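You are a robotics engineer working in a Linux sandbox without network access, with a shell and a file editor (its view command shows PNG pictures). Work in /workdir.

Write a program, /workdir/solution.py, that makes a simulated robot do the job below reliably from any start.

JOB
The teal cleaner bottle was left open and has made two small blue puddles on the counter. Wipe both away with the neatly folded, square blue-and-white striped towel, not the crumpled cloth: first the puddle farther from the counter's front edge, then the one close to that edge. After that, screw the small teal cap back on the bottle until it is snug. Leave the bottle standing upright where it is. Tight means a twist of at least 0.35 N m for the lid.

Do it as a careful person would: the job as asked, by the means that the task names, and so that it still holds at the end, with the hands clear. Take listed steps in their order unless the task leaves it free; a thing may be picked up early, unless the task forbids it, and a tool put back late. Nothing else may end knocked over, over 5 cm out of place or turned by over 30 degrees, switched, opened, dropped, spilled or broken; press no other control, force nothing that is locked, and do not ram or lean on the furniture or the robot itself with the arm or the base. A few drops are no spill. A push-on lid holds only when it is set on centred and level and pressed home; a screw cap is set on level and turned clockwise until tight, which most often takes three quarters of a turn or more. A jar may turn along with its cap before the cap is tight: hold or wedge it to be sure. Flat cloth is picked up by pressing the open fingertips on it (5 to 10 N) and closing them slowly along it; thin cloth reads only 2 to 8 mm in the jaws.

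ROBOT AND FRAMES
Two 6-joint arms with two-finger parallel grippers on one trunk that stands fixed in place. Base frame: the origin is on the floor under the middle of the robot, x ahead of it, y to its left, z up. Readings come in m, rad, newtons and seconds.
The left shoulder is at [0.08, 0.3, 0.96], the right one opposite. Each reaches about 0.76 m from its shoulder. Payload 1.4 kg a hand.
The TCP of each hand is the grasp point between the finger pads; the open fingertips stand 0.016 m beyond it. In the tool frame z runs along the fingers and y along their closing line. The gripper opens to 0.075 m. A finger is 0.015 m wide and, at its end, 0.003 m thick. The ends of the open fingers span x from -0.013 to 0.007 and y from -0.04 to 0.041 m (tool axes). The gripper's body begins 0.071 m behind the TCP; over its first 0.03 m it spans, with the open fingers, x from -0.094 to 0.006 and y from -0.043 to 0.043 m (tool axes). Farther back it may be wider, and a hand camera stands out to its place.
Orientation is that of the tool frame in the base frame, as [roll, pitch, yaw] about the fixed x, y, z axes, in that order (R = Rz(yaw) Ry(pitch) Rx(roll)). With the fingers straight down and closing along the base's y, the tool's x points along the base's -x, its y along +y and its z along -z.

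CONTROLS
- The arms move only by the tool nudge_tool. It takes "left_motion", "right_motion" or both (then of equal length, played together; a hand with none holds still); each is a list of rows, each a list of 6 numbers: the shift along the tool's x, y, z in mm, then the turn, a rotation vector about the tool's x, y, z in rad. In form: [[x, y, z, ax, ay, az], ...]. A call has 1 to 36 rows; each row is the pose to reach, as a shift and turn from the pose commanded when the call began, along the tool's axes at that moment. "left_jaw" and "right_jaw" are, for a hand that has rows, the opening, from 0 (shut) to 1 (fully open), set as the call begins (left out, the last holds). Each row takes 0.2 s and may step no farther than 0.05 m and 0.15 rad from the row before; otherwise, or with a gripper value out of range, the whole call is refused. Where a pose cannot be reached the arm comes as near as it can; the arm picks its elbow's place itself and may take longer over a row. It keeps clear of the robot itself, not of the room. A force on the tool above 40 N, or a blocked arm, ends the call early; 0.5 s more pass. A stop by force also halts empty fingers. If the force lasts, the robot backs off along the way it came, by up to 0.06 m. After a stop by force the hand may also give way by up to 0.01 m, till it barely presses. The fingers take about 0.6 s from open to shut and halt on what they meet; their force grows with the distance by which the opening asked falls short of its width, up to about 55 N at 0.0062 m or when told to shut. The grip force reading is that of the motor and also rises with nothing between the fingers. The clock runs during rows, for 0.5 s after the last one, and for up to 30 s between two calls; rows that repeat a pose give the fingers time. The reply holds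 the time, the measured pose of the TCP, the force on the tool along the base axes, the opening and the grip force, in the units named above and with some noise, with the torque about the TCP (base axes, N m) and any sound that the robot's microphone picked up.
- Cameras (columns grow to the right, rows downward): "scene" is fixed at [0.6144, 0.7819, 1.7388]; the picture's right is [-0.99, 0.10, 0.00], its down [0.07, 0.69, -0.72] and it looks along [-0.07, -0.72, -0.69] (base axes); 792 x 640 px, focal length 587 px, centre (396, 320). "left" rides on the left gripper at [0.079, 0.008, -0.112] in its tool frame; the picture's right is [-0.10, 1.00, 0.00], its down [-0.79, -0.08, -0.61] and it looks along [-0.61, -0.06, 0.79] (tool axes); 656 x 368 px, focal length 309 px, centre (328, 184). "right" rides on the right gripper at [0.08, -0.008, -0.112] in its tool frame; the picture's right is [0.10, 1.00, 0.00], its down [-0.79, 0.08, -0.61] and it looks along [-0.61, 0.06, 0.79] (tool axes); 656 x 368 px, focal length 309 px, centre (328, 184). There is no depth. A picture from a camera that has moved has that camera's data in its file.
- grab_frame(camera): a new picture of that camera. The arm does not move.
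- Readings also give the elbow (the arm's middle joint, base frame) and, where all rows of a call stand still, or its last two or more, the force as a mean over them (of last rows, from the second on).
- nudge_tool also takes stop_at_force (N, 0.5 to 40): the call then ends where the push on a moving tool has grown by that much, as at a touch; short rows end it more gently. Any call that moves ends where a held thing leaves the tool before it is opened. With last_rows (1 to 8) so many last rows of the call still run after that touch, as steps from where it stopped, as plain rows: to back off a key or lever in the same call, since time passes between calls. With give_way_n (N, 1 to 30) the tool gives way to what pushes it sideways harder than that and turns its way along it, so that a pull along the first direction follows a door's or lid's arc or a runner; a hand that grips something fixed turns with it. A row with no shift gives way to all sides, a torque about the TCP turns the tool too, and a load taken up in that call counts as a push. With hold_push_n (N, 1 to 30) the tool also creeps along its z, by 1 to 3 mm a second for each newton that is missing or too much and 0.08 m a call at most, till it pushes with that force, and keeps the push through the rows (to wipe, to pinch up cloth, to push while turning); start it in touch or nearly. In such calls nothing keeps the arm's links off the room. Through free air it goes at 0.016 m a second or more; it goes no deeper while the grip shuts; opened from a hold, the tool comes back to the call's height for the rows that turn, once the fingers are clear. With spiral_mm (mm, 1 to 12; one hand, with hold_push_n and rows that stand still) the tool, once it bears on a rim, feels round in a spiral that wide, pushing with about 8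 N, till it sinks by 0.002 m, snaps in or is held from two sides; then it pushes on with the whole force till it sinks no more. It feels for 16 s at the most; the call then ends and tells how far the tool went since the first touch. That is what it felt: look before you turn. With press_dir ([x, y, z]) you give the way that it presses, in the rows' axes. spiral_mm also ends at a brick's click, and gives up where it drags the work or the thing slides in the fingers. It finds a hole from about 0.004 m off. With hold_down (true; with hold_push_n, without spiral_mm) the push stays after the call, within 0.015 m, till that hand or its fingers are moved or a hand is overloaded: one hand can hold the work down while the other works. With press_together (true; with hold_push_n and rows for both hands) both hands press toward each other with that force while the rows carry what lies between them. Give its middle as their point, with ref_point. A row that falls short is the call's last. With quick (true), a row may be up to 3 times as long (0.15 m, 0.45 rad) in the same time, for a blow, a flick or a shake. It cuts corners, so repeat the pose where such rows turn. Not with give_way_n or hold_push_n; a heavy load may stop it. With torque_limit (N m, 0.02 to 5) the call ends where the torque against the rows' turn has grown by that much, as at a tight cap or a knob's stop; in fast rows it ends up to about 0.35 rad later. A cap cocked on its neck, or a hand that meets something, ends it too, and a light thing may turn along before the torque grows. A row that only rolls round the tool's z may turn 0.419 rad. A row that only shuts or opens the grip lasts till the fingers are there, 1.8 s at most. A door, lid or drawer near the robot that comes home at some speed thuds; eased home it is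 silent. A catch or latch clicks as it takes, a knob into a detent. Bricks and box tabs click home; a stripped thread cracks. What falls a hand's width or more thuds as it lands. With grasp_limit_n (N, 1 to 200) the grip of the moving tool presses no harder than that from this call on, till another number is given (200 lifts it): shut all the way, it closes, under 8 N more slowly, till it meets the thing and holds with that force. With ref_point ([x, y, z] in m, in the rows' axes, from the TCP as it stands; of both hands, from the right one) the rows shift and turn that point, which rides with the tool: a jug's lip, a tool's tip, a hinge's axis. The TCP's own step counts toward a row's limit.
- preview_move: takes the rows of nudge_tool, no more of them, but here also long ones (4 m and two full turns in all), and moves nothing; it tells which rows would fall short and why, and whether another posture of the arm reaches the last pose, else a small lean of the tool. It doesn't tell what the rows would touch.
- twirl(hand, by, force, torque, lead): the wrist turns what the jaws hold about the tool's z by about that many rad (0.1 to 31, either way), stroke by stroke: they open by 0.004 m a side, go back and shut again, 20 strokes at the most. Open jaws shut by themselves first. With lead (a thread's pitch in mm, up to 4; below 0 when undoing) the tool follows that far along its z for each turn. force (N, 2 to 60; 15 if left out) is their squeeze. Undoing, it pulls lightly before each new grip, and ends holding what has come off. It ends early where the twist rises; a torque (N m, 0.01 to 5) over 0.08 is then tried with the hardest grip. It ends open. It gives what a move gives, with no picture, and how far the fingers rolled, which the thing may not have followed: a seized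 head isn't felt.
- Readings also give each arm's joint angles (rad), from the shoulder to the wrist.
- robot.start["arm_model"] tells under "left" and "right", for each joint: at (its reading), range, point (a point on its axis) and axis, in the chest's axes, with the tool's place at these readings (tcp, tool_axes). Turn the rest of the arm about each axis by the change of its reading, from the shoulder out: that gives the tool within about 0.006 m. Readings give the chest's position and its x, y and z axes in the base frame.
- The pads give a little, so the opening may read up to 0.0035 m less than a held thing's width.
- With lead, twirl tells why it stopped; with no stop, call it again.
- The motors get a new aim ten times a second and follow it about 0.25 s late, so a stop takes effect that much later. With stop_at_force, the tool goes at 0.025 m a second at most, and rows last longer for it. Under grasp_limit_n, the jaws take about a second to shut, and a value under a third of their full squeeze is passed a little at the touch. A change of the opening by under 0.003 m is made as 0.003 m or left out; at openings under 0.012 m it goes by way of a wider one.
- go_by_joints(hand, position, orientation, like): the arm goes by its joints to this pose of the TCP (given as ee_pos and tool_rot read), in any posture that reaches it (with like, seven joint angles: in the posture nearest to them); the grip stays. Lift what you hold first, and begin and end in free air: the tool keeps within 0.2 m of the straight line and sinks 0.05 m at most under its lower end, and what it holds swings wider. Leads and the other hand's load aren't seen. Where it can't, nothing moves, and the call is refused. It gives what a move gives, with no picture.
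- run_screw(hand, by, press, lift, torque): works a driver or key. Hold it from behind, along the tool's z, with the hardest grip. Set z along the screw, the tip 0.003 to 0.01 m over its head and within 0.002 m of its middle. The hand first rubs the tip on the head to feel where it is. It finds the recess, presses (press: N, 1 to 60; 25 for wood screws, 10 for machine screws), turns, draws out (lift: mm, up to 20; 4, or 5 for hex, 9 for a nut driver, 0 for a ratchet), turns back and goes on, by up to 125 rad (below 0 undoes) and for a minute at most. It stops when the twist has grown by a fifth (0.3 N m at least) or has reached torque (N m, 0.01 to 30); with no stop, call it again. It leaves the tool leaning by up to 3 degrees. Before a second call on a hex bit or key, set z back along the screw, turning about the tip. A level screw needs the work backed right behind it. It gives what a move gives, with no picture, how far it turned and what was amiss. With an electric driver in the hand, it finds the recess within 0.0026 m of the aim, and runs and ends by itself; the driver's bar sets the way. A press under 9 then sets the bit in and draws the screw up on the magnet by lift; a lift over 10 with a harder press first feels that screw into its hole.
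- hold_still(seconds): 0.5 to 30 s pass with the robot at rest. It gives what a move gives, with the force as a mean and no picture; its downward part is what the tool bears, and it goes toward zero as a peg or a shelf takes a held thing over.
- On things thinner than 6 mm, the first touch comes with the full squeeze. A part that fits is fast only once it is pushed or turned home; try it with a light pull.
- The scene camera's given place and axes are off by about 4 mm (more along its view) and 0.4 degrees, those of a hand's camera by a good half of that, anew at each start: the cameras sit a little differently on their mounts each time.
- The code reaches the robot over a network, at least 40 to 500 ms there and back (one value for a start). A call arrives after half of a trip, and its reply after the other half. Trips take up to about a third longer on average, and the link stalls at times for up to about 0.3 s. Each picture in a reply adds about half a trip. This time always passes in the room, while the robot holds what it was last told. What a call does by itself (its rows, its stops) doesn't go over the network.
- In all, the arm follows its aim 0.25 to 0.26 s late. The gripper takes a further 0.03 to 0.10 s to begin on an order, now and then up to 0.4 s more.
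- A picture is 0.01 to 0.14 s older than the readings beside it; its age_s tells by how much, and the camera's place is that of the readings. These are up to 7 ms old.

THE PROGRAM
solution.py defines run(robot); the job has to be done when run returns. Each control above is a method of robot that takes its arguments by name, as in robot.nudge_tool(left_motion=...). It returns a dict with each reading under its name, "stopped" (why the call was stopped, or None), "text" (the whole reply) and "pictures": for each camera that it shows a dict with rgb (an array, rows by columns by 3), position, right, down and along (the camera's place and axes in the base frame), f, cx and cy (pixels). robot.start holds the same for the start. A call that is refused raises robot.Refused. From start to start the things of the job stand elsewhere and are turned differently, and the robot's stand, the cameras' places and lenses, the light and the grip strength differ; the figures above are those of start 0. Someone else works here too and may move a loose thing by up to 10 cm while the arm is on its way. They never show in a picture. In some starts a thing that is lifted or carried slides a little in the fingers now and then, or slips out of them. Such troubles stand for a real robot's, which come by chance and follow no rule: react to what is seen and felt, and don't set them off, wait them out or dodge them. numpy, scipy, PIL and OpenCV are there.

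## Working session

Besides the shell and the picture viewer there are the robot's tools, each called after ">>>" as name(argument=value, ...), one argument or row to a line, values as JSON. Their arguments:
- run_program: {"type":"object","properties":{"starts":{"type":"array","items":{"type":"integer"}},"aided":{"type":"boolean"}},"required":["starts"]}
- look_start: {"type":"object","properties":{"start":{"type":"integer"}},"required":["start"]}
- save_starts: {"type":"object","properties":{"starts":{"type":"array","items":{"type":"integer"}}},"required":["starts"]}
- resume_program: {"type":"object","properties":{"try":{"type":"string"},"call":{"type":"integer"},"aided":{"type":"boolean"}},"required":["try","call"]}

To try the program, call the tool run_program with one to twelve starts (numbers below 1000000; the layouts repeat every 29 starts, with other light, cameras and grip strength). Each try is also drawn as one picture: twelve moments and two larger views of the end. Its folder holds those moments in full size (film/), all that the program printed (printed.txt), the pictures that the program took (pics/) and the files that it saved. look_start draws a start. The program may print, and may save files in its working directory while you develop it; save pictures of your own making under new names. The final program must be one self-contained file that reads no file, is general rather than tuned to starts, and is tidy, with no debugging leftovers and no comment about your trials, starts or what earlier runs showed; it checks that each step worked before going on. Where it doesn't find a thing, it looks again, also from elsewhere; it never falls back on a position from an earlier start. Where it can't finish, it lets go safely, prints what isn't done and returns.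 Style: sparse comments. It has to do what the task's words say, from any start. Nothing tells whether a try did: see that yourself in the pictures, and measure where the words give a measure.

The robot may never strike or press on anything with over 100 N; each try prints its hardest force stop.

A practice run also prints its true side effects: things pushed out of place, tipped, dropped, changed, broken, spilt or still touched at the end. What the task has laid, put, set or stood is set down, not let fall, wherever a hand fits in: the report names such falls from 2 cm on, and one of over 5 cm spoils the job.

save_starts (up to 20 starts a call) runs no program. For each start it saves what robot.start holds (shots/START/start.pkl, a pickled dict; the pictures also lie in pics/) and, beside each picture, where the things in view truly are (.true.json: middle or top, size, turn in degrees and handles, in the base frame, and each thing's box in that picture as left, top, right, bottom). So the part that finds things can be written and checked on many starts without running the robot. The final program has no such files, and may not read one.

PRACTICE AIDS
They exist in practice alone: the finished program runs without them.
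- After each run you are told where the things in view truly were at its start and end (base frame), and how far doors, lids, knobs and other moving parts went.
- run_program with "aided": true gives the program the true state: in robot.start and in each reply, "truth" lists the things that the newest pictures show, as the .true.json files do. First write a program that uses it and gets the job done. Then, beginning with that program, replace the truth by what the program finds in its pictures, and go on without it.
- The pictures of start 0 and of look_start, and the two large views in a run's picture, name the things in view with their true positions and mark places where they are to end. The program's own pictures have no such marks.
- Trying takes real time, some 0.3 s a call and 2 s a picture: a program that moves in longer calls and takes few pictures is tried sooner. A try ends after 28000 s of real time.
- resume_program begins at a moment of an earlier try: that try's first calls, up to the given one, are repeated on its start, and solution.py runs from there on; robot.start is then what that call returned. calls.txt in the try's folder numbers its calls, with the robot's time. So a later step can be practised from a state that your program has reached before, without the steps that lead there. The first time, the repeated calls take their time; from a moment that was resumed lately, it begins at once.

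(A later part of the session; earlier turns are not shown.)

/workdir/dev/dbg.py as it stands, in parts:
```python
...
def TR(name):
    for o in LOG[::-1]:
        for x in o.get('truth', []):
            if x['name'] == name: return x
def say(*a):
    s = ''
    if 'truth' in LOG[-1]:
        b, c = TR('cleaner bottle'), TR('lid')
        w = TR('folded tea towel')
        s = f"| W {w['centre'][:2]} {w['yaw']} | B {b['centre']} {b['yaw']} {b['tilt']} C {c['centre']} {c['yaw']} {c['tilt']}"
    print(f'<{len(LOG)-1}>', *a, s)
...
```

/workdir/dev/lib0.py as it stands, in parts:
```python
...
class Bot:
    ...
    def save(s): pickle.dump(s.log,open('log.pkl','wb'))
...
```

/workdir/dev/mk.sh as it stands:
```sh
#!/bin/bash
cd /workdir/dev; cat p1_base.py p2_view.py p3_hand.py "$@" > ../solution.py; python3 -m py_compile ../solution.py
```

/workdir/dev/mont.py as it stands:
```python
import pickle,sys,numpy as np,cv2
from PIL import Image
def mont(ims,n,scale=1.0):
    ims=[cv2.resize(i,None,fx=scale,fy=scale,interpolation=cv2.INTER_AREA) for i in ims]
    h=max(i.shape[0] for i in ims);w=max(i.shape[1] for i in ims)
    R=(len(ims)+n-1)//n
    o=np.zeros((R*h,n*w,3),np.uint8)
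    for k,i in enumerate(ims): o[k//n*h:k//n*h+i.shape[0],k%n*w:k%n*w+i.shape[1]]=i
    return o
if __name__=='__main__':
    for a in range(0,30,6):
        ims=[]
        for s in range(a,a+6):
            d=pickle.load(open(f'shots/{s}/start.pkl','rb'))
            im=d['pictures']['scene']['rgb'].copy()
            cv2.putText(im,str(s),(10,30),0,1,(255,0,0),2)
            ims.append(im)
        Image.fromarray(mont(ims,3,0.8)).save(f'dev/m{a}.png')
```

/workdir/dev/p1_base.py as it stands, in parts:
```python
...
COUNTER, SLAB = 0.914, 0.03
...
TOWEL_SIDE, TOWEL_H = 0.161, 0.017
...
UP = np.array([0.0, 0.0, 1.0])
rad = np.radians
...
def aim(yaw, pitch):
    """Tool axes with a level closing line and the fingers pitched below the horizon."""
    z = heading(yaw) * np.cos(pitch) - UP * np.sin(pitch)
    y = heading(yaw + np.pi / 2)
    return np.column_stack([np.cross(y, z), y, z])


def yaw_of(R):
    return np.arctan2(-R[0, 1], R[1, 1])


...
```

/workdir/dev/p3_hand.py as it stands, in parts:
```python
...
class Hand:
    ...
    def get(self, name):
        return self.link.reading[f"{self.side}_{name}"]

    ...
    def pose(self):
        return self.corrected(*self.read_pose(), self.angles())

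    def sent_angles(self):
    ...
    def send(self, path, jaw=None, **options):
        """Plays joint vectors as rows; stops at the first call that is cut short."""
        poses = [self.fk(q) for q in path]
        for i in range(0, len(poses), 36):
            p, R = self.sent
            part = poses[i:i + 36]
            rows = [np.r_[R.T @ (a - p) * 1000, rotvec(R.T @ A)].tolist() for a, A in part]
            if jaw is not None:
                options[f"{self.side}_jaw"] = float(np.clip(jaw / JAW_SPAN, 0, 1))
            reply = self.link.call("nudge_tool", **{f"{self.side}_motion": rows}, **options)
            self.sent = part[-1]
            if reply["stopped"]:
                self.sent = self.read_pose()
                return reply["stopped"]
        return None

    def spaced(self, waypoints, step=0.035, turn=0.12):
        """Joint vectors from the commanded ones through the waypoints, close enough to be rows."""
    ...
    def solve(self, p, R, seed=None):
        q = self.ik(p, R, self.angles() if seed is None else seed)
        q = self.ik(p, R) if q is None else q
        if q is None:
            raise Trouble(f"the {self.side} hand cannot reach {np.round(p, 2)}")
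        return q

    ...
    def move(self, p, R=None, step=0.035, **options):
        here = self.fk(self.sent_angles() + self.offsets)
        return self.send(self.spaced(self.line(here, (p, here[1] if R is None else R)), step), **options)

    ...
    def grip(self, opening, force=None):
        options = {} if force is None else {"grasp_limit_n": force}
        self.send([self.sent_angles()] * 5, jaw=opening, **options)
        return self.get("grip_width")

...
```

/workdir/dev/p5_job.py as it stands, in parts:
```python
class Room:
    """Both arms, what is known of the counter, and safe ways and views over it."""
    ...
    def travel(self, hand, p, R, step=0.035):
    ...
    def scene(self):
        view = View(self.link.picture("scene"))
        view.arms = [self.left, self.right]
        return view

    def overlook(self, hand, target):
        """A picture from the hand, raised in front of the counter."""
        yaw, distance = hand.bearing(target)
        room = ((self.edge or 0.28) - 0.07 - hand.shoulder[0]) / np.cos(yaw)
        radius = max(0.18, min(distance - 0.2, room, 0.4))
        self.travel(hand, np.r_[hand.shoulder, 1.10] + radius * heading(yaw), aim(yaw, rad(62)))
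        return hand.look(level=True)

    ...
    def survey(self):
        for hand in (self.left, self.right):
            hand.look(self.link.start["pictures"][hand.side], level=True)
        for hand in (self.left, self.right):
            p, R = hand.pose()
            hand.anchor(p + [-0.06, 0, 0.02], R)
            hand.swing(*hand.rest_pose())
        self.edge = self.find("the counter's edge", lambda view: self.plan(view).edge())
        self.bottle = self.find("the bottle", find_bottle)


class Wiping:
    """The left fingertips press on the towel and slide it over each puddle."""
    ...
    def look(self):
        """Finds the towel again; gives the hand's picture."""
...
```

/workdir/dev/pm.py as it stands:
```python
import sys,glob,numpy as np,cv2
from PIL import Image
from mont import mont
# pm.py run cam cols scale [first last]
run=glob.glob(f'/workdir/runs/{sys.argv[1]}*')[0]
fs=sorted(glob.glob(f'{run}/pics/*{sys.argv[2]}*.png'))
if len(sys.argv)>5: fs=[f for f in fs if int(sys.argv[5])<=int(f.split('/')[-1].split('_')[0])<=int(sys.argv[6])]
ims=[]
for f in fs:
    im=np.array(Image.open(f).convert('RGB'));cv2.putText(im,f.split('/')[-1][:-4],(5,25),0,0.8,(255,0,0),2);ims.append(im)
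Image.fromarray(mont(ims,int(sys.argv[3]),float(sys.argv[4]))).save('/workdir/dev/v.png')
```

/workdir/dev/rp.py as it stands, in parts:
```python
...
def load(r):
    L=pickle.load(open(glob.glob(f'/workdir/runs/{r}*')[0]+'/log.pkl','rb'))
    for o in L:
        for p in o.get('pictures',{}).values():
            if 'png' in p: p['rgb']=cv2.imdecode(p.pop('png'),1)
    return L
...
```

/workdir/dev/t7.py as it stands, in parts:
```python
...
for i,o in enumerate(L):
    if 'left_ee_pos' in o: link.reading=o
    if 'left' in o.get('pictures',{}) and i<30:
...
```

```bash
cd /workdir/dev; cut -c1-200 ../runs/012_start20/printed.txt | head -30; wc -l ../solution.py; python3 pm.py 012_start20 left 3 0.7
```

```text
<6> edge 0.46843278022822615 [ 0.5937 -0.2835  0.9072 -0.0714] | W [0.68, 0.2] -90.0 | B [0.587, -0.272, 1.038] 175.0 0 C [0.55, -0.18, 0.926] -90.0 0
<7> puddles [array([0.6637, 0.0264]), array([0.5325, 0.125 ])] | W [0.68, 0.2] -90.0 | B [0.587, -0.272, 1.038] 175.0 0 C [0.55, -0.18, 0.926] -90.0 0
<10> towel (array([0.684, 0.202]), np.float64(0.05235987755982985)) [ 0.0145 -0.0103 -0.0103 -0.4021 -1.4948  3.6133] | W [0.68, 0.2] -90.0 | B [0.587, -0.272, 1.038] 175.0 0 C [0.55, -0.18, 0.926] -9
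<10> hold 0.03 37 | W [0.68, 0.2] -90.0 | B [0.587, -0.272, 1.038] 175.0 0 C [0.55, -0.18, 0.926] -90.0 0
<12> at hover (array([0.678, 0.196]), np.float64(0.05235987755982985)) | W [0.68, 0.2] -90.0 | B [0.587, -0.272, 1.038] 175.0 0 C [0.55, -0.18, 0.926] -90.0 0
<14> pressed [-3.0916  0.3735 -0.4284] [-0.2293  0.7606  0.2291] | W [0.68, 0.2] -90.0 | B [0.587, -0.272, 1.038] 175.0 0 C [0.55, -0.18, 0.926] -90.0 0
<20> towel (array([0.73, 0.32]), np.float64(-0.5759586531581284)) [ 0.0096 -0.0089 -0.0089 -0.3493 -1.4896  3.5813] | W [0.724, 0.309] -122.0 | B [0.587, -0.272, 1.038] 175.0 0 C [0.55, -0.18, 0.926] 
<20> wet 25.36 | W [0.724, 0.309] -122.0 | B [0.587, -0.272, 1.038] 175.0 0 C [0.55, -0.18, 0.926] -90.0 0
<20> hold 0.03 37 | W [0.724, 0.309] -122.0 | B [0.587, -0.272, 1.038] 175.0 0 C [0.55, -0.18, 0.926] -90.0 0
<22> at hover (array([0.726, 0.31 ]), np.float64(-0.5759586531581284)) | W [0.724, 0.309] -122.0 | B [0.587, -0.272, 1.038] 175.0 0 C [0.55, -0.18, 0.926] -90.0 0
<24> pressed [ 0.7126  0.8711 -0.8244] [-0.2425 -0.2408  0.1116] | W [0.724, 0.309] -122.0 | B [0.587, -0.272, 1.038] 175.0 0 C [0.55, -0.18, 0.926] -90.0 0
<31> towel (array([0.748, 0.268]), np.float64(-0.15707963267948966)) [ 0.0211 -0.009  -0.009  -0.3535 -1.5127  3.5927] | W [0.745, 0.253] -95.0 | B [0.587, -0.272, 1.038] 175.0 0 C [0.55, -0.18, 0.926
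<31> wet 20.84 | W [0.745, 0.253] -95.0 | B [0.587, -0.272, 1.038] 175.0 0 C [0.55, -0.18, 0.926] -90.0 0
<31> hold 0.03 37 | W [0.745, 0.253] -95.0 | B [0.587, -0.272, 1.038] 175.0 0 C [0.55, -0.18, 0.926] -90.0 0
<33> at hover (array([0.742, 0.268]), np.float64(-0.15707963267948966)) | W [0.745, 0.253] -95.0 | B [0.587, -0.272, 1.038] 175.0 0 C [0.55, -0.18, 0.926] -90.0 0
<35> pressed [ 1.3622  1.5535 -0.3696] [-0.5366 -0.3424  0.266 ] | W [0.745, 0.253] -95.0 | B [0.587, -0.272, 1.038] 175.0 0 C [0.55, -0.18, 0.926] -90.0 0
<42> towel (array([0.744, 0.26 ]), np.float64(-0.05235987755983018)) [ 0.0399 -0.0099 -0.0099 -0.3848 -1.569   3.5907] | W [0.742, 0.248] -90.0 | B [0.587, -0.272, 1.038] 175.0 0 C [0.55, -0.18, 0.926
<42> wet 24.679999999999996 | W [0.742, 0.248] -90.0 | B [0.587, -0.272, 1.038] 175.0 0 C [0.55, -0.18, 0.926] -90.0 0
<42> hold 0.03 37 | W [0.742, 0.248] -90.0 | B [0.587, -0.272, 1.038] 175.0 0 C [0.55, -0.18, 0.926] -90.0 0
<44> at hover (array([0.738, 0.256]), np.float64(0.05235987755982985)) | W [0.742, 0.248] -90.0 | B [0.587, -0.272, 1.038] 175.0 0 C [0.55, -0.18, 0.926] -90.0 0
<46> pressed [-0.6683  0.9587 -0.6714] [-0.3418  0.1314  0.0214] | W [0.742, 0.248] -90.0 | B [0.587, -0.272, 1.038] 175.0 0 C [0.55, -0.18, 0.926] -90.0 0
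<52> towel (array([0.754, 0.21 ]), np.float64(0.15707963267948966)) [ 0.0152 -0.0077 -0.0077 -0.3027 -1.5016  3.5795] | W [0.75, 0.22] -79.0 | B [0.587, -0.272, 1.038] 175.0 0 C [0.55, -0.18, 0.926] -
<52> wet 27.04 | W [0.75, 0.22] -79.0 | B [0.587, -0.272, 1.038] 175.0 0 C [0.55, -0.18, 0.926] -90.0 0
<52> hold 0.03 37 | W [0.75, 0.22] -79.0 | B [0.587, -0.272, 1.038] 175.0 0 C [0.55, -0.18, 0.926] -90.0 0
<54> at hover (array([0.746, 0.214]), np.float64(0.20943951023931962)) | W [0.75, 0.22] -79.0 | B [0.587, -0.272, 1.038] 175.0 0 C [0.55, -0.18, 0.926] -90.0 0
<56> pressed [ 0.811  -0.4924 -0.4612] [-0.4836 -0.0016 -0.138 ] | W [0.75, 0.22] -79.0 | B [0.587, -0.272, 1.038] 175.0 0 C [0.55, -0.18, 0.926] -90.0 0
<61> towel (array([0.762, 0.214]), np.float64(0.15707963267948966)) [ 0.0032 -0.0064 -0.0064 -0.2496 -1.4667  3.5745] | W [0.76, 0.217] -76.0 | B [0.587, -0.272, 1.038] 175.0 0 C [0.55, -0.18, 0.926] 
<61> wet 28.2 | W [0.76, 0.217] -76.0 | B [0.587, -0.272, 1.038] 175.0 0 C [0.55, -0.18, 0.926] -90.0 0
Traceback (most recent call last):
915 ../solution.py
```

View /workdir/runs/012_start20/film.png

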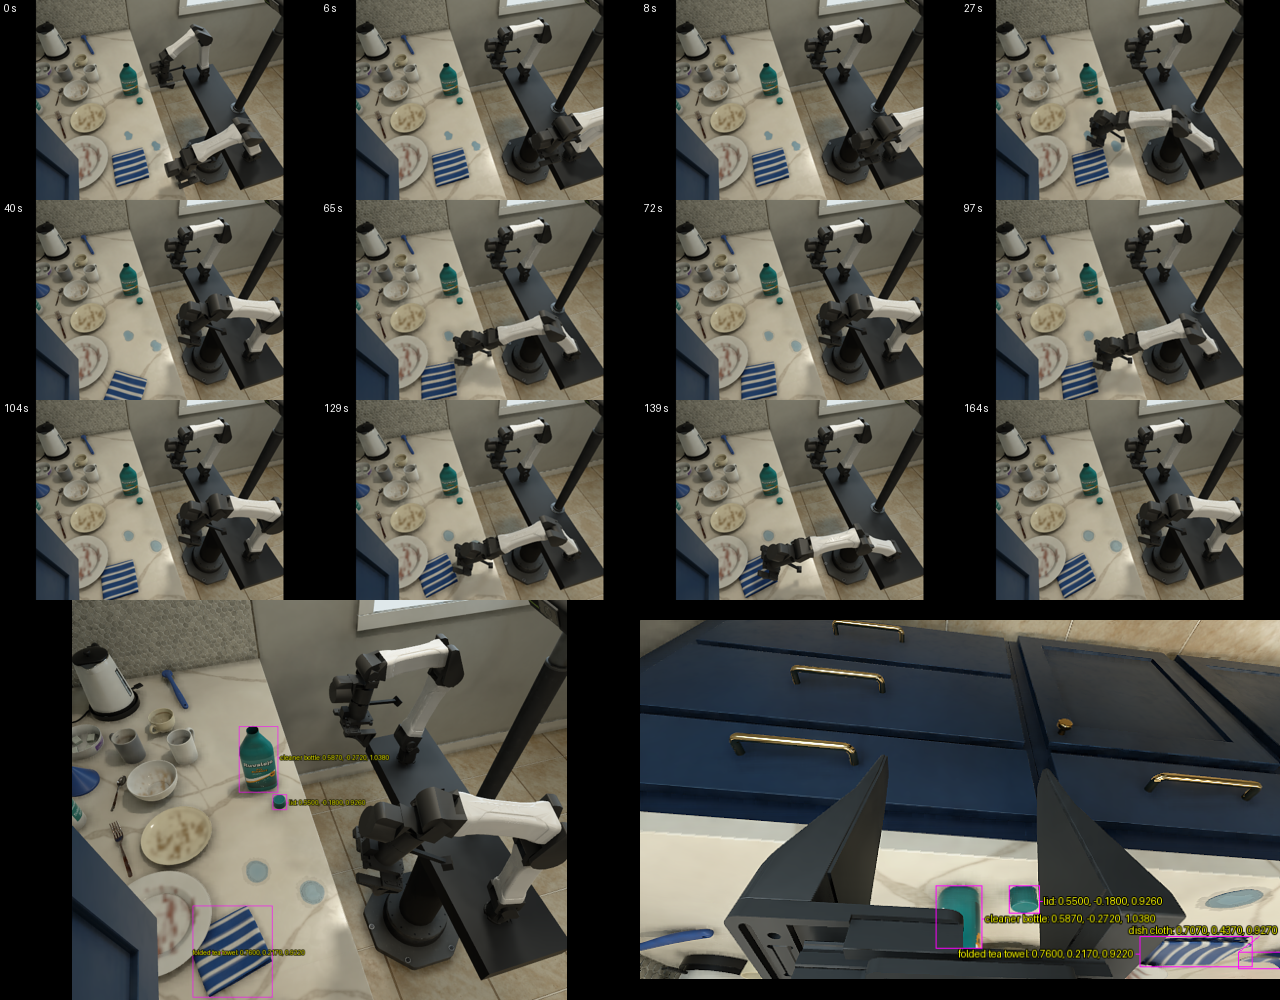

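```bash
cd /workdir/dev; cat > t9.py <<'E'
from rp import *
L=load('012_start20');ims=[]
for i,o in enumerate(L):
    if 'call' in o and 13<=i<=32 and o['call'][0]=='nudge_tool':
        k=o['call'][1];print(i,len(k.get('left_motion',[])),o['time'],o['left_ee_pos'],np.degrees(o['left_tool_rot']).round(1),o['left_ft_force'],o['left_ft_torque'],o['stopped'])
    if 'scene' in o.get('pictures',{}):
        im=o['pictures']['scene']['rgb'][300:640,120:480].copy();cv2.putText(im,str(i),(5,25),0,0.8,(255,0,0),2);ims.append(im)
Image.fromarray(mont(ims,4,1.0)).save('v1.png')
E
python3 t9.py; cat ../runs/012_start20/calls.txt | head -22 | cut -c1-150
```

```text
13 4 17.1 [0.6444, 0.2238, 0.9543] [174.2  51.7 155.1] [-6.9, 2.0, -0.4] [0.02, 0.06, -0.02] None
14 6 19.1 [0.645, 0.2222, 0.9442] [174.9  51.6 155.9] [-2.5, 0.3, 4.6] [-0.1, 0.04, -0.03] None
15 36 27.1 [0.6284, 0.0637, 0.9317] [172.7  47.1 154.9] [-13.1, 9.0, 4.0] [-0.27, 0.03, -0.2] None
16 28 33.4 [0.6449, 0.2185, 0.9412] [175.4  51.5 155.6] [-4.7, -0.2, -1.6] [-0.07, 0.0, 0.0] None
17 4 34.9 [0.6356, 0.2201, 0.9707] [175.4  51.2 155.7] [0.7, 0.0, -1.8] [-0.06, -0.03, -0.01] None
18 11 38.2 [0.4013, 0.2136, 1.0945] [177.1  26.7 160.5] [1.8, 0.0, -0.5] [-0.01, -0.04, -0.04] None
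21 13 44.1 [0.6775, 0.3564, 0.9895] [174.6  51.8 144.9] [-13.5, -4.0, -3.4] [0.05, -0.05, 0.05] None
23 4 46.7 [0.6947, 0.3462, 0.9586] [174.8  51.9 144.3] [-8.2, -1.1, -1.0] [-0.02, 0.03, -0.09] None
24 6 48.6 [0.6981, 0.3466, 0.9433] [174.6  52.2 144.6] [3.1, 1.0, 5.3] [-0.07, 0.0, -0.03] None
25 36 56.6 [0.6324, 0.0335, 0.9335] [170.5  47.4 156.7] [-5.4, 5.6, 4.9] [-0.17, 0.06, -0.14] None
26 36 64.5 [0.6279, 0.1753, 0.9311] [179.7  50.4 171.2] [4.3, -6.0, 5.0] [0.02, -0.02, -0.07] None
27 6 66.4 [0.6406, 0.2096, 0.9407] [173.9  51.7 172.6] [-5.8, 1.0, -1.7] [-0.07, 0.08, 0.0] None
28 4 67.9 [0.631, 0.2103, 0.9694] [173.7  51.5 172.4] [1.0, 0.5, -3.0] [-0.03, -0.09, -0.02] None
29 11 71.2 [0.4009, 0.2147, 1.0947] [176.5  26.9 161. ] [-0.5, 0.0, -1.6] [0.0, -0.04, 0.03] None
32 12 76.4 [0.6925, 0.2972, 0.99] [174.2  52.1 152. ] [-9.5, -0.9, -1.8] [-0.02, 0.06, 0.04] None
1 1.4 s go_by_joints
2 3.1 s nudge_tool
3 4.2 s go_by_joints
4 5.8 s nudge_tool
5 6.0 s grab_frame
6 6.3 s grab_frame
7 7.3 s grab_frame
8 7.7 s grab_frame
9 10.8 s nudge_tool
10 11.0 s grab_frame
11 14.8 s nudge_tool
12 15.0 s grab_frame
13 17.1 s nudge_tool
14 19.1 s nudge_tool
15 27.1 s nudge_tool
16 33.4 s nudge_tool
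17 34.9 s nudge_tool
18 38.2 s nudge_tool
19 38.4 s grab_frame
20 39.5 s grab_frame
21 44.1 s nudge_tool
22 44.3 s grab_frame
```

View /workdir/dev/v.png

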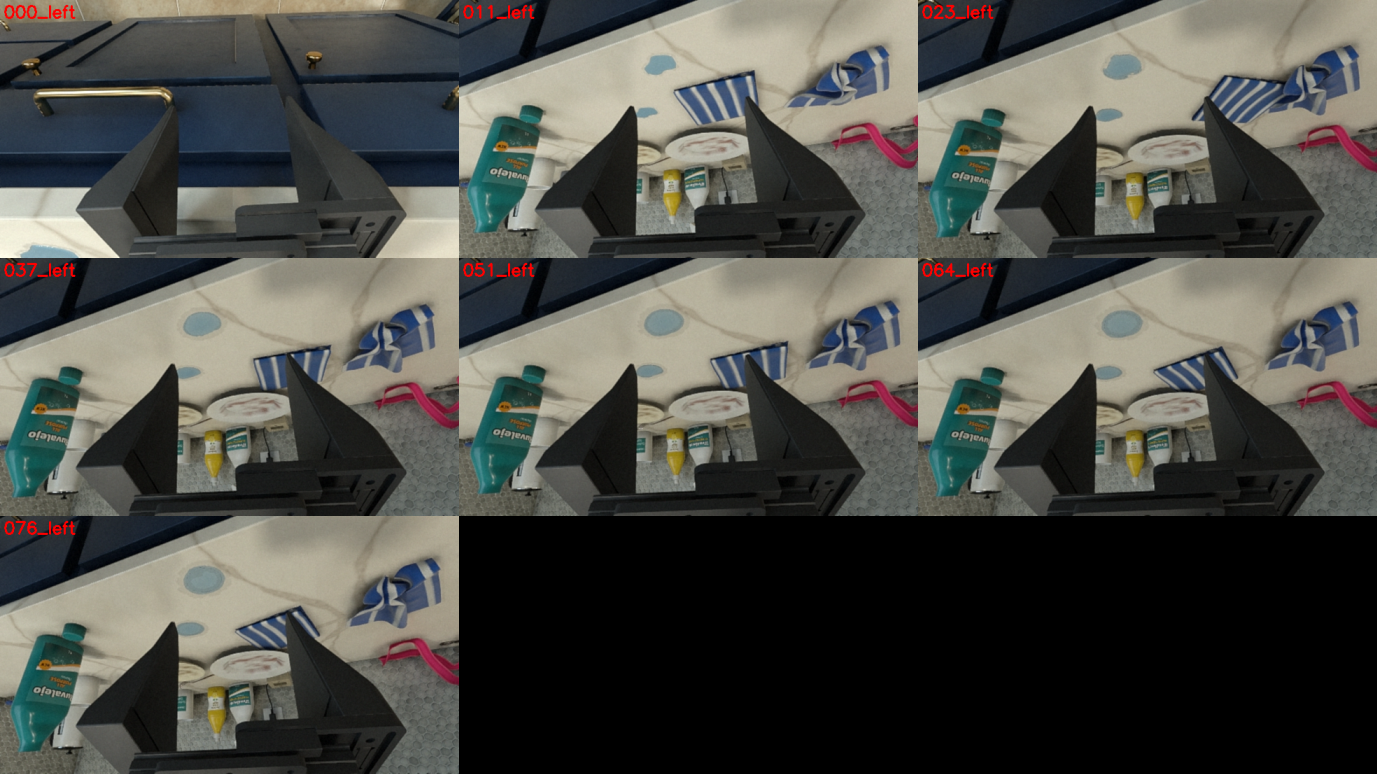

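```bash
cd /workdir/dev; cat e1.py | head -60; cut -c1-200 ../runs/003*/printed.txt | head -50;  cut -c1-200 ../runs/004*/printed.txt | head -60; python3 -c "
import json;print([x for x in json.load(open('/workdir/shots/20/pics/000_scene.true.json'))['things'] if 'towel' in x['name'] or 'cloth' in x['name']])"
```

```text
def run(robot):
    b=Bot(robot)
    try:
        h='right'
        o=b.move(h,b.cmd[h][0]+[-0.08,0,0.0])
        o=b.move(h,[0.30,-0.3,1.02]);
        o=b.jmove(h,[0.40,-0.22,1.07],tool(0.25,D(72)))
        o=b.pic('right');print(o['text'][-600:]);print(o.get('truth'))
        b.jmove(h,[0.42,-0.2,1.10],tool(0.3,D(60)));b.pic('right')
        b.jmove(h,[0.52,-0.24,1.165],tool(0.1,D(10)));b.pic('right')
        o=b.call('hold_still',seconds=1);b.show(h)
        b.jmove(h,[0.52,-0.24,1.165],tool(-0.6,D(10)));b.pic('right')
        b.jmove(h,[0.52,-0.24,1.165],tool(0.6,D(10)));b.pic('right');b.pic('scene')
        h='left'
        b.move(h,b.cmd[h][0]+[-0.05,0,0.0])
        b.move(h,[0.35,0.3,1.0]);b.pic('left')
        b.jmove(h,[0.52,0.3,1.08],tool(0,D(60)));b.pic('left')
        b.jmove(h,[0.65,0.35,0.99],tool(0.08,D(47)));b.pic('left');b.pic('scene')
        b.move(h,[0.65,0.35,0.96],step=0.01)
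        o=b.move(h,[0.65,0.35,0.90],stop_at_force=6,step=0.004);print(o['text'])
        o=b.move(h,hold=3,hold_push_n=8);print(o['text']);b.pic('left');b.pic('scene')
        o=b.move(h,hold=8,hold_push_n=8,jaw=0);print(o['text']);b.pic('left');b.pic('scene')
        b.cmd[h]=b.pose(h)
        o=b.move(h,b.cmd[h][0]+[0,0,0.08],step=0.01);print(o['text']);b.pic('left');b.pic('scene')
    finally: b.save()
[{'name': 'folded tea towel', 'centre': [0.68, 0.35, 0.922], 'size': [0.158, 0.164, 0.017], 'yaw': -90.0, 'tilt': 0, 'foot_top_z': [0.913, 0.931]}, {'name': 'cleaner bottle', 'centre': [0.644, -0.222,
[1]  t=1.2 p=[ 0.3177 -0.3     0.8847] dp=[ 0.4  0.  -0.2] dR=[-0.   0.4  0.1] F=[4.4, 0.0, 0.3] T=[0.02, 0.08, 0.03] w=0.075 g=0.0 stop=None
time: 1.2
left_ee_pos: [0.3997, 0.3015, 0.8861]
left_tool_rot: [-3.133, 0.012, -3.141]
left_ft_force: [0.6, -0.7, 0.8]
left_ft_torque: [-0.01, 0.01, 0.03]
left_grip_width: 0.075
left_gripper_force: 0.1
left_joint angles: [-0.007, 0.464, 0.0, 1.623, 1.04, 1.562, -0.007]
left_elbow: [0.198, 0.301, 1.1961]
right_ee_pos: [0.3177, -0.3, 0.8847]
right_tool_rot: [-3.135, -0.005, -3.133]
right_ft_force: [4.4, 0.0, 0.3]
right_ft_torque: [0.02, 0.08, 0.03]
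right_grip_width: 0.075
right_gripper_force: 0.0
right_joint angles: [0.005, 0.187, 0.0, 2.007, 0.951, 1.578, -0.003]
right_elbow: [0.129, -0.2999, 1.2189]
right joints allow a turn about the tool's z of: [2.094, -2.094]
chest position: [-0.0, 0.0, 0.9597]
chest axes: [[1.0, 0.0, 0.0], [0.0, 1.0, 0.0], [0.0, 0.0, 1.0]]
dict_keys(['stopped', 'text', 'time', 'left_ee_pos', 'left_tool_rot', 'left_ft_force', 'left_ft_torque', 'left_grip_width', 'left_gripper_force', 'left_joint angles', 'left_elbow', 'right_ee_pos', 'ri
[2]  t=3.1 p=[ 0.3046 -0.3004  1.0314] dp=[  4.6  -0.4 -68.6] dR=[-0.   0.6 -0.1] F=[-2.6, 0.6, -3.6] T=[0.01, -0.04, 0.0] w=0.075 g=0.1 stop=None
right hand would fall short: row 2 (row 2: joint 4 at its end (1 is at the shoulder); short by 0.88 m and 0.0 rad; no clear posture reaches the last pose from here)
Traceback (most recent call last):
  File "solution.py", line 62, in run
    o=b.joints(h,[0.38,-0.25,1.10],tool(0,D(90)));print(o['text'])
  File "solution.py", line 47, in joints
    o=s.call('go_by_joints',hand=h,position=list(map(float,p)),orientation=list(map(float,Rot.from_matrix(R).as_euler('xyz'))),**k);s.show(h,'joints');return o
  File "solution.py", line 18, in call
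    o=getattr(s.r,name)(**k)
Refused: it found no way there; nothing moved
[1]  t=1.2 p=[ 0.3177 -0.3     0.8847] dp=[ 0.4  0.  -0.2] dR=[-0.   0.4  0.1] F=[4.4, 0.0, 0.3] T=[0.02, 0.08, 0.03] w=0.075 g=0.0 stop=None
[2]  t=2.9 p=[ 0.2995 -0.3007  1.0161] dp=[-0.5 -0.7 -3.9] dR=[-0.   0.8 -0.1] F=[-1.3, 0.7, -3.2] T=[0.01, -0.05, -0.02] w=0.075 g=0.1 stop=None
[3]  t=4.4 p=[ 0.3968 -0.2216  1.0696] dp=[-3.2 -1.6 -0.4] dR=[ 0.1  0.2 -0.4] F=[-6.7, -2.5, -7.0] T=[0.01, -0.03, -0.02] w=0.075 g=0.1 stop=None
taken
[{'name': 'folded tea towel', 'centre': [0.68, 0.35, 0.922], 'size': [0.158, 0.164, 0.017], 'yaw': -90.0, 'tilt': 0, 'foot_top_z': [0.913, 0.931]}, {'name': 'cleaner bottle', 'centre': [0.644, -0.222,
[5]  t=5.7 p=[ 0.4205 -0.2026  1.0964] dp=[ 0.5 -2.6 -3.6] dR=[-0.2  0.7 -0.5] F=[-2.0, -0.7, -3.2] T=[0.01, -0.03, -0.01] w=0.075 g=0.0 stop=None
[7]  t=7.9 p=[ 0.5218 -0.2381  1.1615] dp=[ 1.8  1.9 -3.5] dR=[-0.1  0.7  0.3] F=[5.5, 0.8, 4.1] T=[-0.03, 0.1, 0.07] w=0.075 g=0.1 stop=None
[9]  t=9.8 p=[ 0.5221 -0.2385  1.1607] dp=[ 2.1  1.5 -4.3] dR=[-0.2  0.8  0.2] F=[2.8, 0.5, 2.2] T=[-0.04, 0.09, 0.01] w=0.075 g=0.1 stop=None
[10]  t=11.7 p=[ 0.5194 -0.2416  1.1657] dp=[-0.6 -1.6  0.7] dR=[-0.1 -0.1 -0. ] F=[-1.1, -2.8, -1.2] T=[0.01, -0.01, 0.11] w=0.075 g=0.1 stop=None
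[12]  t=14.7 p=[ 0.5218 -0.2395  1.1616] dp=[ 1.8  0.5 -3.4] dR=[ 0.2  0.7 -0.1] F=[6.6, -1.0, 4.1] T=[0.01, 0.06, -0.13] w=0.075 g=0.1 stop=None
[15]  t=16.2 p=[0.3503 0.3006 0.8843] dp=[ 0.7 -0.7 -1.8] dR=[-0.   0.6  0.1] F=[6.4, 0.1, 0.3] T=[-0.01, 0.04, -0.05] w=0.075 g=0.1 stop=None
[16]  t=17.6 p=[0.3503 0.2999 0.9949] dp=[ 0.3 -0.1 -5.1] dR=[-0.   0.8 -0.1] F=[-1.0, -0.7, -2.8] T=[-0.01, -0.09, -0.01] w=0.075 g=0.1 stop=None
[18]  t=19.8 p=[0.5196 0.3026 1.0822] dp=[-0.4  2.6  2.2] dR=[ 0.3 -0.3 -0.2] F=[-10.4, 0.4, -7.6] T=[0.02, -0.06, 0.02] w=0.075 g=0.0 stop=None
[20]  t=21.7 p=[0.6482 0.3491 0.9924] dp=[-1.8 -0.9  2.4] dR=[ 0.2  0.2 -0.4] F=[-5.6, -1.0, -1.7] T=[0.07, 0.07, -0.07] w=0.075 g=0.0 stop=None
[23]  t=23.4 p=[0.6521 0.3498 0.9595] dp=[ 2.1 -0.2 -0.5] dR=[ 0.2  0.1 -0.3] F=[13.6, 0.7, 4.2] T=[0.02, 0.11, 0.0] w=0.075 g=0.1 stop=None
[24]  t=24.9 p=[0.6574 0.3493 0.9592] dp=[ 7.4 -0.7 59.2] dR=[ 0.5 -2.1 -0.4] F=[2.2, 0.2, 0.4] T=[0.05, -0.08, 0.0] w=0.075 g=0.0 stop=stopped in row 4 (left hand): the force on the tool changed by a
time: 24.9
left_ee_pos: [0.6574, 0.3493, 0.9592]
left_tool_rot: [3.133, 0.787, -3.074]
left_ft_force: [2.2, 0.2, 0.4]
left_ft_torque: [0.05, -0.08, 0.0]
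left_grip_width: 0.075
left_gripper_force: 0.0
left_joint angles: [-0.082, 0.796, 0.0, 0.955, 0.604, 1.569, -0.01]
left_elbow: [0.2679, 0.3171, 1.1451]
right_ee_pos: [0.5218, -0.2393, 1.1604]
right_tool_rot: [3.087, 1.386, -2.599]
right_ft_force: [0.4, -0.4, 0.5]
right_ft_torque: [-0.02, -0.01, -0.02]
right_grip_width: 0.075
right_gripper_force: 0.1
right_joint angles: [-0.082, -0.03, 0.0, 1.73, 0.106, 0.906, -0.138]
right_elbow: [0.072, -0.301, 1.2241]
left joints allow a turn about the tool's z of: [2.094, -2.094]
chest position: [-0.0, 0.0, 0.9597]
chest axes: [[1.0, 0.0, 0.0], [0.0, 1.0, 0.0], [0.0, 0.0, 1.0]]
stopped in row 4 (left hand): the force on the tool changed by as much as was asked; the commanded pose now lies on the row's line, as far along as the tool got
[25]  t=26.4 p=[0.6652 0.3497 0.9582] dp=[ 7.8  0.4 -1. ] dR=[ 0.1 -0.6  0. ] F=[-8.7, 0.3, -1.6] T=[0.0, -0.1, -0.03] w=0.075 g=0.0 stop=None
time: 26.4
left_ee_pos: [0.6652, 0.3497, 0.9582]
left_tool_rot: [3.131, 0.797, -3.075]
left_ft_force: [-8.7, 0.3, -1.6]
left_mean force: [-13.4, -1.19, -3.1]
left_ft_torque: [0.0, -0.1, -0.03]
left_grip_width: 0.075
left_gripper_force: 0.0
left_joint angles: [-0.082, 0.829, 0.0, 0.904, 0.611, 1.569, -0.01]
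left_elbow: [0.274, 0.317, 1.138]
right_ee_pos: [0.5218, -0.2394, 1.1604]
right_tool_rot: [3.087, 1.386, -2.599]
right_ft_force: [-0.2, 0.4, 0.1]
right_mean force: [0.19, 0.11, 0.08]
right_ft_torque: [0.0, -0.01, 0.01]
right_grip_width: 0.075
right_gripper_force: 0.0
right_joint angles: [-0.082, -0.03, 0.0, 1.73, 0.106, 0.906, -0.138]
right_elbow: [0.072, -0.301, 1.2241]
left joints allow a turn about the tool's z of: [2.094, -2.094]
chest position: [-0.0, 0.0, 0.9597]
chest axes: [[1.0, 0.0, 0.0], [0.0, 1.0, 0.0], [0.0, 0.0, 1.0]]
[{'name': 'folded tea towel', 'centre': [0.68, 0.2, 0.922], 'size': [0.158, 0.164, 0.017], 'yaw': -90.0, 'tilt': 0, 'foot_top_z': [0.913, 0.931], 'box': [243, 473, 362, 598]}]
```

```bash
cd /workdir/dev; grep -E '^\[[0-9]' ../runs/004*/printed.txt | tail -5 | cut -c1-220; python3 - <<'E'
from rp import *
L=load('004')
for i,o in enumerate(L):
    for x in o.get('truth',[]):
        if 'towel' in x['name'] and i>20: print(i,x)
L=load('005')
for i,o in enumerate(L):
    if 'left_ee_pos' in o: p=o['left_ee_pos']
    for x in o.get('truth',[]):
        if 'folded' in x['name'] and 'call' in o and o['call'][0]=='grab_frame' and i<30: print(i,p,x['centre'],x['yaw'])
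E
sed -i 's/hand.anchor(p + \[-0.06, 0, 0.02\], R)/hand.anchor(p - [0.06 * (p[2] < COUNTER + 0.03), 0, 0], R)/' p5_job.py
cat > e9.py <<'E'
def run(robot):
    room=Room(robot);room.survey();h=room.left;TIP=Wiping.TIP
    room.overlook(h,[0.66,0.15])
    def rel():
        h.look();p,R=h.pose();w=TR('folded tea towel');return ((p+R@TIP-np.array(w['centre']))*1e3).round(1),np.degrees([yaw_of(R),-np.arcsin(R[2,2]),R[2,1]]).round(1),h.get('ft_force'),h.get('grip_width')
    for pitch,F,jaw in ((45,5,0.075),(45,5,0.03),(37,5,0.075),(45,7,None)):
        h.look();m=np.r_[TR('folded tea towel')['centre'][:2],COUNTER+TOWEL_H];R=aim(0,rad(pitch));p=m-[0.02,0,0]-R@TIP
        room.travel(h,p+[-0.02,0,0.04],R);h.grip(jaw or 0.075);h.move(p+0.008*UP,R,step=0.012);q=h.solve(p,R)
        h.send(h.spaced([h.load(q,f) for f in np.r_[0:F:5j,F]]));say('pressed',pitch,F,jaw,*rel())
        if jaw is None:
            for w in np.arange(0.07,-0.001,-0.005):
                h.send([h.sent_angles()]*1,jaw=max(w,0))
            say('pinched',*rel())
        else:
            y=0
            for y1 in(0.02,0.04,0.02,0.0):
                h.send(h.spaced([h.load(h.solve(p+[0,y+(y1-y)*t,0],R,q),F) for t in(0.5,1,1)]));y=y1;say(' slid',y,*rel())
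        h.send(h.spaced([h.load(q,f) for f in np.r_[F:0:4j]]));h.move(h.pose()[0]+[-0.01,0,0.04],step=0.015);say('up',*rel())
    room.scene()
E
./mk.sh p4_things.py p5_job.py e9.py dbg.py
```

```text
[23]  t=23.4 p=[0.6521 0.3498 0.9595] dp=[ 2.1 -0.2 -0.5] dR=[ 0.2  0.1 -0.3] F=[13.6, 0.7, 4.2] T=[0.02, 0.11, 0.0] w=0.075 g=0.1 stop=None
[24]  t=24.9 p=[0.6574 0.3493 0.9592] dp=[ 7.4 -0.7 59.2] dR=[ 0.5 -2.1 -0.4] F=[2.2, 0.2, 0.4] T=[0.05, -0.08, 0.0] w=0.075 g=0.0 stop=stopped in row 4 (left hand): the force on the tool changed by as much as was asked;
[25]  t=26.4 p=[0.6652 0.3497 0.9582] dp=[ 7.8  0.4 -1. ] dR=[ 0.1 -0.6  0. ] F=[-8.7, 0.3, -1.6] T=[0.0, -0.1, -0.03] w=0.075 g=0.0 stop=None
[28]  t=29.7 p=[0.6897 0.3522 0.9561] dp=[32.3  2.9 -3.1] dR=[ 0.4 -3.   0.1] F=[-8.6, -0.6, 1.0] T=[0.02, -0.06, -0.05] w=0.0 g=39.2 stop=None
[31]  t=31.9 p=[0.6932 0.353  0.9934] dp=[  3.5   0.8 -42.7] dR=[ 0.  -0.5 -0. ] F=[-5.4, -0.1, 1.0] T=[0.01, -0.11, -0.02] w=0.0 g=39.5 stop=None
21 {'name': 'folded tea towel', 'centre': [0.68, 0.35, 0.922], 'size': [0.158, 0.164, 0.017], 'yaw': -90.0, 'tilt': 0, 'foot_top_z': [0.913, 0.931]}
22 {'name': 'folded tea towel', 'centre': [0.68, 0.35, 0.922], 'size': [0.158, 0.164, 0.017], 'yaw': -90.0, 'tilt': 0, 'foot_top_z': [0.913, 0.931]}
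23 {'name': 'folded tea towel', 'centre': [0.681, 0.35, 0.922], 'size': [0.158, 0.164, 0.017], 'yaw': -90.0, 'tilt': 0, 'foot_top_z': [0.913, 0.931]}
24 {'name': 'folded tea towel', 'centre': [0.685, 0.351, 0.922], 'size': [0.158, 0.164, 0.017], 'yaw': -91.0, 'tilt': 0, 'foot_top_z': [0.913, 0.931]}
25 {'name': 'folded tea towel', 'centre': [0.686, 0.351, 0.922], 'size': [0.158, 0.164, 0.017], 'yaw': -91.0, 'tilt': 0, 'foot_top_z': [0.913, 0.931]}
26 {'name': 'folded tea towel', 'centre': [0.686, 0.351, 0.922], 'size': [0.158, 0.164, 0.017], 'yaw': -91.0, 'tilt': 0, 'foot_top_z': [0.913, 0.931]}
27 {'name': 'folded tea towel', 'centre': [0.686, 0.351, 0.922], 'size': [0.158, 0.164, 0.017], 'yaw': -91.0, 'tilt': 0, 'foot_top_z': [0.913, 0.931]}
28 {'name': 'folded tea towel', 'centre': [0.701, 0.351, 0.922], 'size': [0.158, 0.164, 0.017], 'yaw': -91.0, 'tilt': 0, 'foot_top_z': [0.913, 0.931]}
29 {'name': 'folded tea towel', 'centre': [0.701, 0.351, 0.922], 'size': [0.158, 0.164, 0.017], 'yaw': -91.0, 'tilt': 0, 'foot_top_z': [0.913, 0.931]}
30 {'name': 'folded tea towel', 'centre': [0.701, 0.351, 0.922], 'size': [0.158, 0.164, 0.017], 'yaw': -91.0, 'tilt': 0, 'foot_top_z': [0.913, 0.931]}
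31 {'name': 'folded tea towel', 'centre': [0.697, 0.351, 0.922], 'size': [0.158, 0.164, 0.017], 'yaw': -91.0, 'tilt': 0, 'foot_top_z': [0.913, 0.931]}
32 {'name': 'folded tea towel', 'centre': [0.697, 0.351, 0.922], 'size': [0.158, 0.164, 0.017], 'yaw': -91.0, 'tilt': 0, 'foot_top_z': [0.913, 0.931]}
33 {'name': 'folded tea towel', 'centre': [0.697, 0.351, 0.922], 'size': [0.158, 0.164, 0.017], 'yaw': -91.0, 'tilt': 0, 'foot_top_z': [0.913, 0.931]}
12 [0.6746, 0.3523, 0.958] [0.698, 0.351, 0.922] -92.0
13 [0.6746, 0.3523, 0.958] [0.698, 0.351, 0.922] -92.0
15 [0.649, 0.192, 0.9565] [0.686, 0.239, 0.922] -72.0
17 [0.6441, 0.0882, 0.9572] [0.678, 0.17, 0.922] -50.0
19 [0.6444, 0.3426, 0.9576] [0.69, 0.338, 0.922] -99.0
21 [0.556, 0.3511, 0.9577] [0.615, 0.356, 0.922] -89.0
23 [0.5461, 0.1584, 0.9563] [0.599, 0.257, 0.922] -37.0
25 [0.6719, 0.3445, 0.9577] [0.706, 0.363, 0.922] -58.0
28 [0.4065, 0.402, 1.0495] [0.701, 0.365, 0.922] -58.0
```

>>> run_program(
  starts=[20],
  aided=true,
)

```text
start 20: the program ran to its end; ended at 91 s after 85 calls; force stops 0; side effects: folded tea towel was laid on the spill, not wiped over it; picture: runs/013_start20/film.png
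truly, at the start (base frame, m): folded tea towel middle [0.68, 0.2, 0.922], turned -90.0 degrees; cleaner bottle middle [0.587, -0.272, 1.038], turned 175.0 degrees; lid middle [0.55, -0.18, 0.926], turned -90.0 degrees; utensil drawer middle [0.688, 0.128, 0.727], slid to 0.0 (shut 0.0, open 0.42)
truly, at the end (base frame, m): folded tea towel middle [0.691, 0.225, 0.922], turned -91.0 degrees; cleaner bottle middle [0.587, -0.272, 1.038], turned 175.0 degrees; dish cloth middle [0.702, 0.432, 0.927], its own corners [[0.622, 0.469, 0.915], [0.635, 0.41, 0.916], [0.769, 0.33, 0.915], [0.778, 0.539, 0.915]], 53% lying open; utensil drawer middle [0.688, 0.128, 0.727], slid to 0.0 (shut 0.0, open 0.42); dinner plate middle [0.91, 0.11, 0.926], turned -90.0 degrees; lid middle [0.55, -0.18, 0.926], turned -90.0 degrees; side plate middle [0.86, -0.14, 0.924], turned -90.0 degrees
truly, parts that move: utensil drawer slides from 0 (shut) to 420 (open) mm: 0 at the start, 0 to 0 on the way, 0 at the end
ssed 45 5 0.03 [-25.3  -2.    7.8] [-0.  46.1 -0.1] [-9.8, 1.4, 1.7] 0.0304 | W [0.683, 0.213] -90.0 | B [0.587, -0.272, 1.038] 175.0 0 C [0.55, -0.18, 0.926] -90.0 0
<33>  slid 0.02 [-24.3   0.5   7.9] [-1.4 45.3 -0.9] [3.6, -2.7, 7.6] 0.0304 | W [0.686, 0.218] -92.0 | B [0.587, -0.272, 1.038] 175.0 0 C [0.55, -0.18, 0.926] -90.0 0
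<35>  slid 0.04 [-24.7   5.7   8.5] [-1.5 44.8 -1.3] [4.1, -4.2, 5.6] 0.0304 | W [0.689, 0.232] -93.0 | B [0.587, -0.272, 1.038] 175.0 0 C [0.55, -0.18, 0.926] -90.0 0
<37>  slid 0.02 [-25.    1.6   8.2] [-0.4 45.1 -0.4] [-5.8, 1.5, 2.4] 0.0304 | W [0.688, 0.232] -93.0 | B [0.587, -0.272, 1.038] 175.0 0 C [0.55, -0.18, 0.926] -90.0 0
<39>  slid 0.0 [-25.6  -0.9   8.4] [ 1.1 45.6  0.7] [-6.6, 3.8, 2.9] 0.0304 | W [0.687, 0.226] -91.0 | B [0.587, -0.272, 1.038] 175.0 0 C [0.55, -0.18, 0.926] -90.0 0
<42> up [-35.4  -6.1  38.8] [ 0.2 46.1  0.3] [-3.9, 1.2, -5.0] 0.0304 | W [0.688, 0.224] -91.0 | B [0.587, -0.272, 1.038] 175.0 0 C [0.55, -0.18, 0.926] -90.0 0
<48> pressed 37 5 0.075 [-22.9  -2.6   8.2] [-0.1 37.6 -0.5] [-0.1, -0.1, 5.4] 0.0749 | W [0.688, 0.224] -91.0 | B [0.587, -0.272, 1.038] 175.0 0 C [0.55, -0.18, 0.926] -90.0 0
<50>  slid 0.02 [-18.2  16.7   8. ] [ 0.4 36.6 -0.6] [1.6, -0.3, 4.5] 0.0749 | W [0.688, 0.224] -91.0 | B [0.587, -0.272, 1.038] 175.0 0 C [0.55, -0.18, 0.926] -90.0 0
<52>  slid 0.04 [-17.8  35.3   7.8] [ 0.1 36.5 -1.3] [4.3, -0.6, 4.5] 0.0749 | W [0.688, 0.224] -91.0 | B [0.587, -0.272, 1.038] 175.0 0 C [0.55, -0.18, 0.926] -90.0 0
<54>  slid 0.02 [-17.5  26.3   7.8] [ 0.5 36.5 -0.9] [-1.0, 2.0, 3.7] 0.0749 | W [0.687, 0.223] -91.0 | B [0.587, -0.272, 1.038] 175.0 0 C [0.55, -0.18, 0.926] -90.0 0
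<56>  slid 0.0 [-21.2   0.2   7.9] [-0.4 37.3 -0.5] [-4.9, 1.3, 2.9] 0.0749 | W [0.687, 0.223] -91.0 | B [0.587, -0.272, 1.038] 175.0 0 C [0.55, -0.18, 0.926] -90.0 0
<59> up [-30.7   1.3  39.8] [-0. 38. -0.] [2.3, 0.2, -2.3] 0.0749 | W [0.687, 0.223] -91.0 | B [0.587, -0.272, 1.038] 175.0 0 C [0.55, -0.18, 0.926] -90.0 0
<65> pressed 45 7 None [-25.4  -1.4   7.3] [-0.1 46.1 -0.4] [5.4, -0.6, 10.0] 0.0749 | W [0.688, 0.223] -91.0 | B [0.587, -0.272, 1.038] 175.0 0 C [0.55, -0.18, 0.926] -90.0 0
<81> pinched [-25.8  -3.9   7.3] [-0.1 46.1 -0.5] [1.8, -0.2, 8.4] 0.0 | W [0.689, 0.225] -91.0 | B [0.587, -0.272, 1.038] 175.0 0 C [0.55, -0.18, 0.926] -90.0 0
<84> up [-34.8  -3.4  36.8] [-0.1 46.4  0. ] [-1.6, 0.4, -3.2] 0.0 | W [0.691, 0.225] -91.0 | B [0.587, -0.272, 1.038] 175.0 0 C [0.55, -0.18, 0.926] -90.0 0
```

```bash
cd /workdir/dev; sed 's/| B.*//' ../runs/013*/printed.txt | cut -c1-200
```

```text
<14> pressed 45 5 0.075 [-23.7  -2.    8.4] [-0.3 45.7 -0.2] [1.8, -0.9, 6.6] 0.0749 | W [0.68, 0.2] -90.0 
<16>  slid 0.02 [-23.5   0.5   8.4] [-1.4 45.3 -0.6] [8.6, -4.2, 7.5] 0.0749 | W [0.682, 0.206] -91.0 
<18>  slid 0.04 [-22.3   2.5   8.4] [-1.7 44.7 -0.5] [7.4, -2.8, 5.8] 0.0749 | W [0.684, 0.224] -93.0 
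<20>  slid 0.02 [-23.8  -2.8   8.1] [-0.3 45.  -0.5] [-4.9, 1.9, 2.3] 0.0749 | W [0.684, 0.225] -91.0 
<22>  slid 0.0 [-24.9  -5.5   8.3] [ 1.  45.6  0. ] [-8.9, 3.9, 1.5] 0.0749 | W [0.683, 0.215] -90.0 
<25> up [-33.5  -8.7  38.5] [ 0.5 46.2  0.3] [3.5, -0.9, -1.1] 0.0749 | W [0.683, 0.213] -90.0 
<31> pressed 45 5 0.03 [-25.3  -2.    7.8] [-0.  46.1 -0.1] [-9.8, 1.4, 1.7] 0.0304 | W [0.683, 0.213] -90.0 
<33>  slid 0.02 [-24.3   0.5   7.9] [-1.4 45.3 -0.9] [3.6, -2.7, 7.6] 0.0304 | W [0.686, 0.218] -92.0 
<35>  slid 0.04 [-24.7   5.7   8.5] [-1.5 44.8 -1.3] [4.1, -4.2, 5.6] 0.0304 | W [0.689, 0.232] -93.0 
<37>  slid 0.02 [-25.    1.6   8.2] [-0.4 45.1 -0.4] [-5.8, 1.5, 2.4] 0.0304 | W [0.688, 0.232] -93.0 
<39>  slid 0.0 [-25.6  -0.9   8.4] [ 1.1 45.6  0.7] [-6.6, 3.8, 2.9] 0.0304 | W [0.687, 0.226] -91.0 
<42> up [-35.4  -6.1  38.8] [ 0.2 46.1  0.3] [-3.9, 1.2, -5.0] 0.0304 | W [0.688, 0.224] -91.0 
<48> pressed 37 5 0.075 [-22.9  -2.6   8.2] [-0.1 37.6 -0.5] [-0.1, -0.1, 5.4] 0.0749 | W [0.688, 0.224] -91.0 
<50>  slid 0.02 [-18.2  16.7   8. ] [ 0.4 36.6 -0.6] [1.6, -0.3, 4.5] 0.0749 | W [0.688, 0.224] -91.0 
<52>  slid 0.04 [-17.8  35.3   7.8] [ 0.1 36.5 -1.3] [4.3, -0.6, 4.5] 0.0749 | W [0.688, 0.224] -91.0 
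<54>  slid 0.02 [-17.5  26.3   7.8] [ 0.5 36.5 -0.9] [-1.0, 2.0, 3.7] 0.0749 | W [0.687, 0.223] -91.0 
<56>  slid 0.0 [-21.2   0.2   7.9] [-0.4 37.3 -0.5] [-4.9, 1.3, 2.9] 0.0749 | W [0.687, 0.223] -91.0 
<59> up [-30.7   1.3  39.8] [-0. 38. -0.] [2.3, 0.2, -2.3] 0.0749 | W [0.687, 0.223] -91.0 
<65> pressed 45 7 None [-25.4  -1.4   7.3] [-0.1 46.1 -0.4] [5.4, -0.6, 10.0] 0.0749 | W [0.688, 0.223] -91.0 
<81> pinched [-25.8  -3.9   7.3] [-0.1 46.1 -0.5] [1.8, -0.2, 8.4] 0.0 | W [0.689, 0.225] -91.0 
<84> up [-34.8  -3.4  36.8] [-0.1 46.4  0. ] [-1.6, 0.4, -3.2] 0.0 | W [0.691, 0.225] -91.0 
```

```bash
cd /workdir/dev; cat > e9.py <<'E'
def run(robot):
    room=Room(robot);room.survey();h=room.left;TIP=Wiping.TIP
    room.overlook(h,[0.5,0.2])
    def rel():
        h.look();p,R=h.pose();w=TR('folded tea towel');return ((p+R@TIP-np.array(w['centre']))*1e3).round(1),np.degrees([yaw_of(R),-np.arcsin(R[2,2]),R[2,1]]).round(1)
    h.look();m0=np.r_[TR('folded tea towel')['centre'][:2],COUNTER+TOWEL_H]
    for pitch,F,back,n in ((60,5,0.0,7),(52,5,0.0,7),(48,5,0.0,7),(45,5,0.0,7),(52,5,0.045,7),(52,3,0.045,7),(52,7,0.045,7),(45,5,0,21),(42,5,0.0,7)):
        h.look();m=np.r_[TR('folded tea towel')['centre'][:2],COUNTER+TOWEL_H];R=aim(0,rad(pitch));p=m-[back,0,0]-R@TIP
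        room.travel(h,p+[-0.01,0,0.03],R);h.move(p+0.008*UP,R,step=0.012);q=h.solve(p,R)
        h.send(h.spaced([h.load(q,f) for f in np.r_[0:F:5j,F]]));say('pressed',pitch,F,back,n,*rel())
        d=np.zeros(3)
        for y1 in(0.045,-0.045,0.0):
            d1=m0+[0,y1,0]-m
            h.send(h.spaced([h.load(h.solve(p+d+(d1-d)*t,R,q),F) for t in np.r_[0:1:n*1j,1]]));d=d1;say(' slid',y1,*rel())
        q=h.solve(p+d,R,q);h.send(h.spaced([h.load(q,f) for f in np.r_[F:0:4j]]));h.move(h.pose()[0]+[-0.01,0,0.03],step=0.015)
    room.scene()
E
./mk.sh p4_things.py p5_job.py e9.py dbg.py
```

```text
(no output)
```

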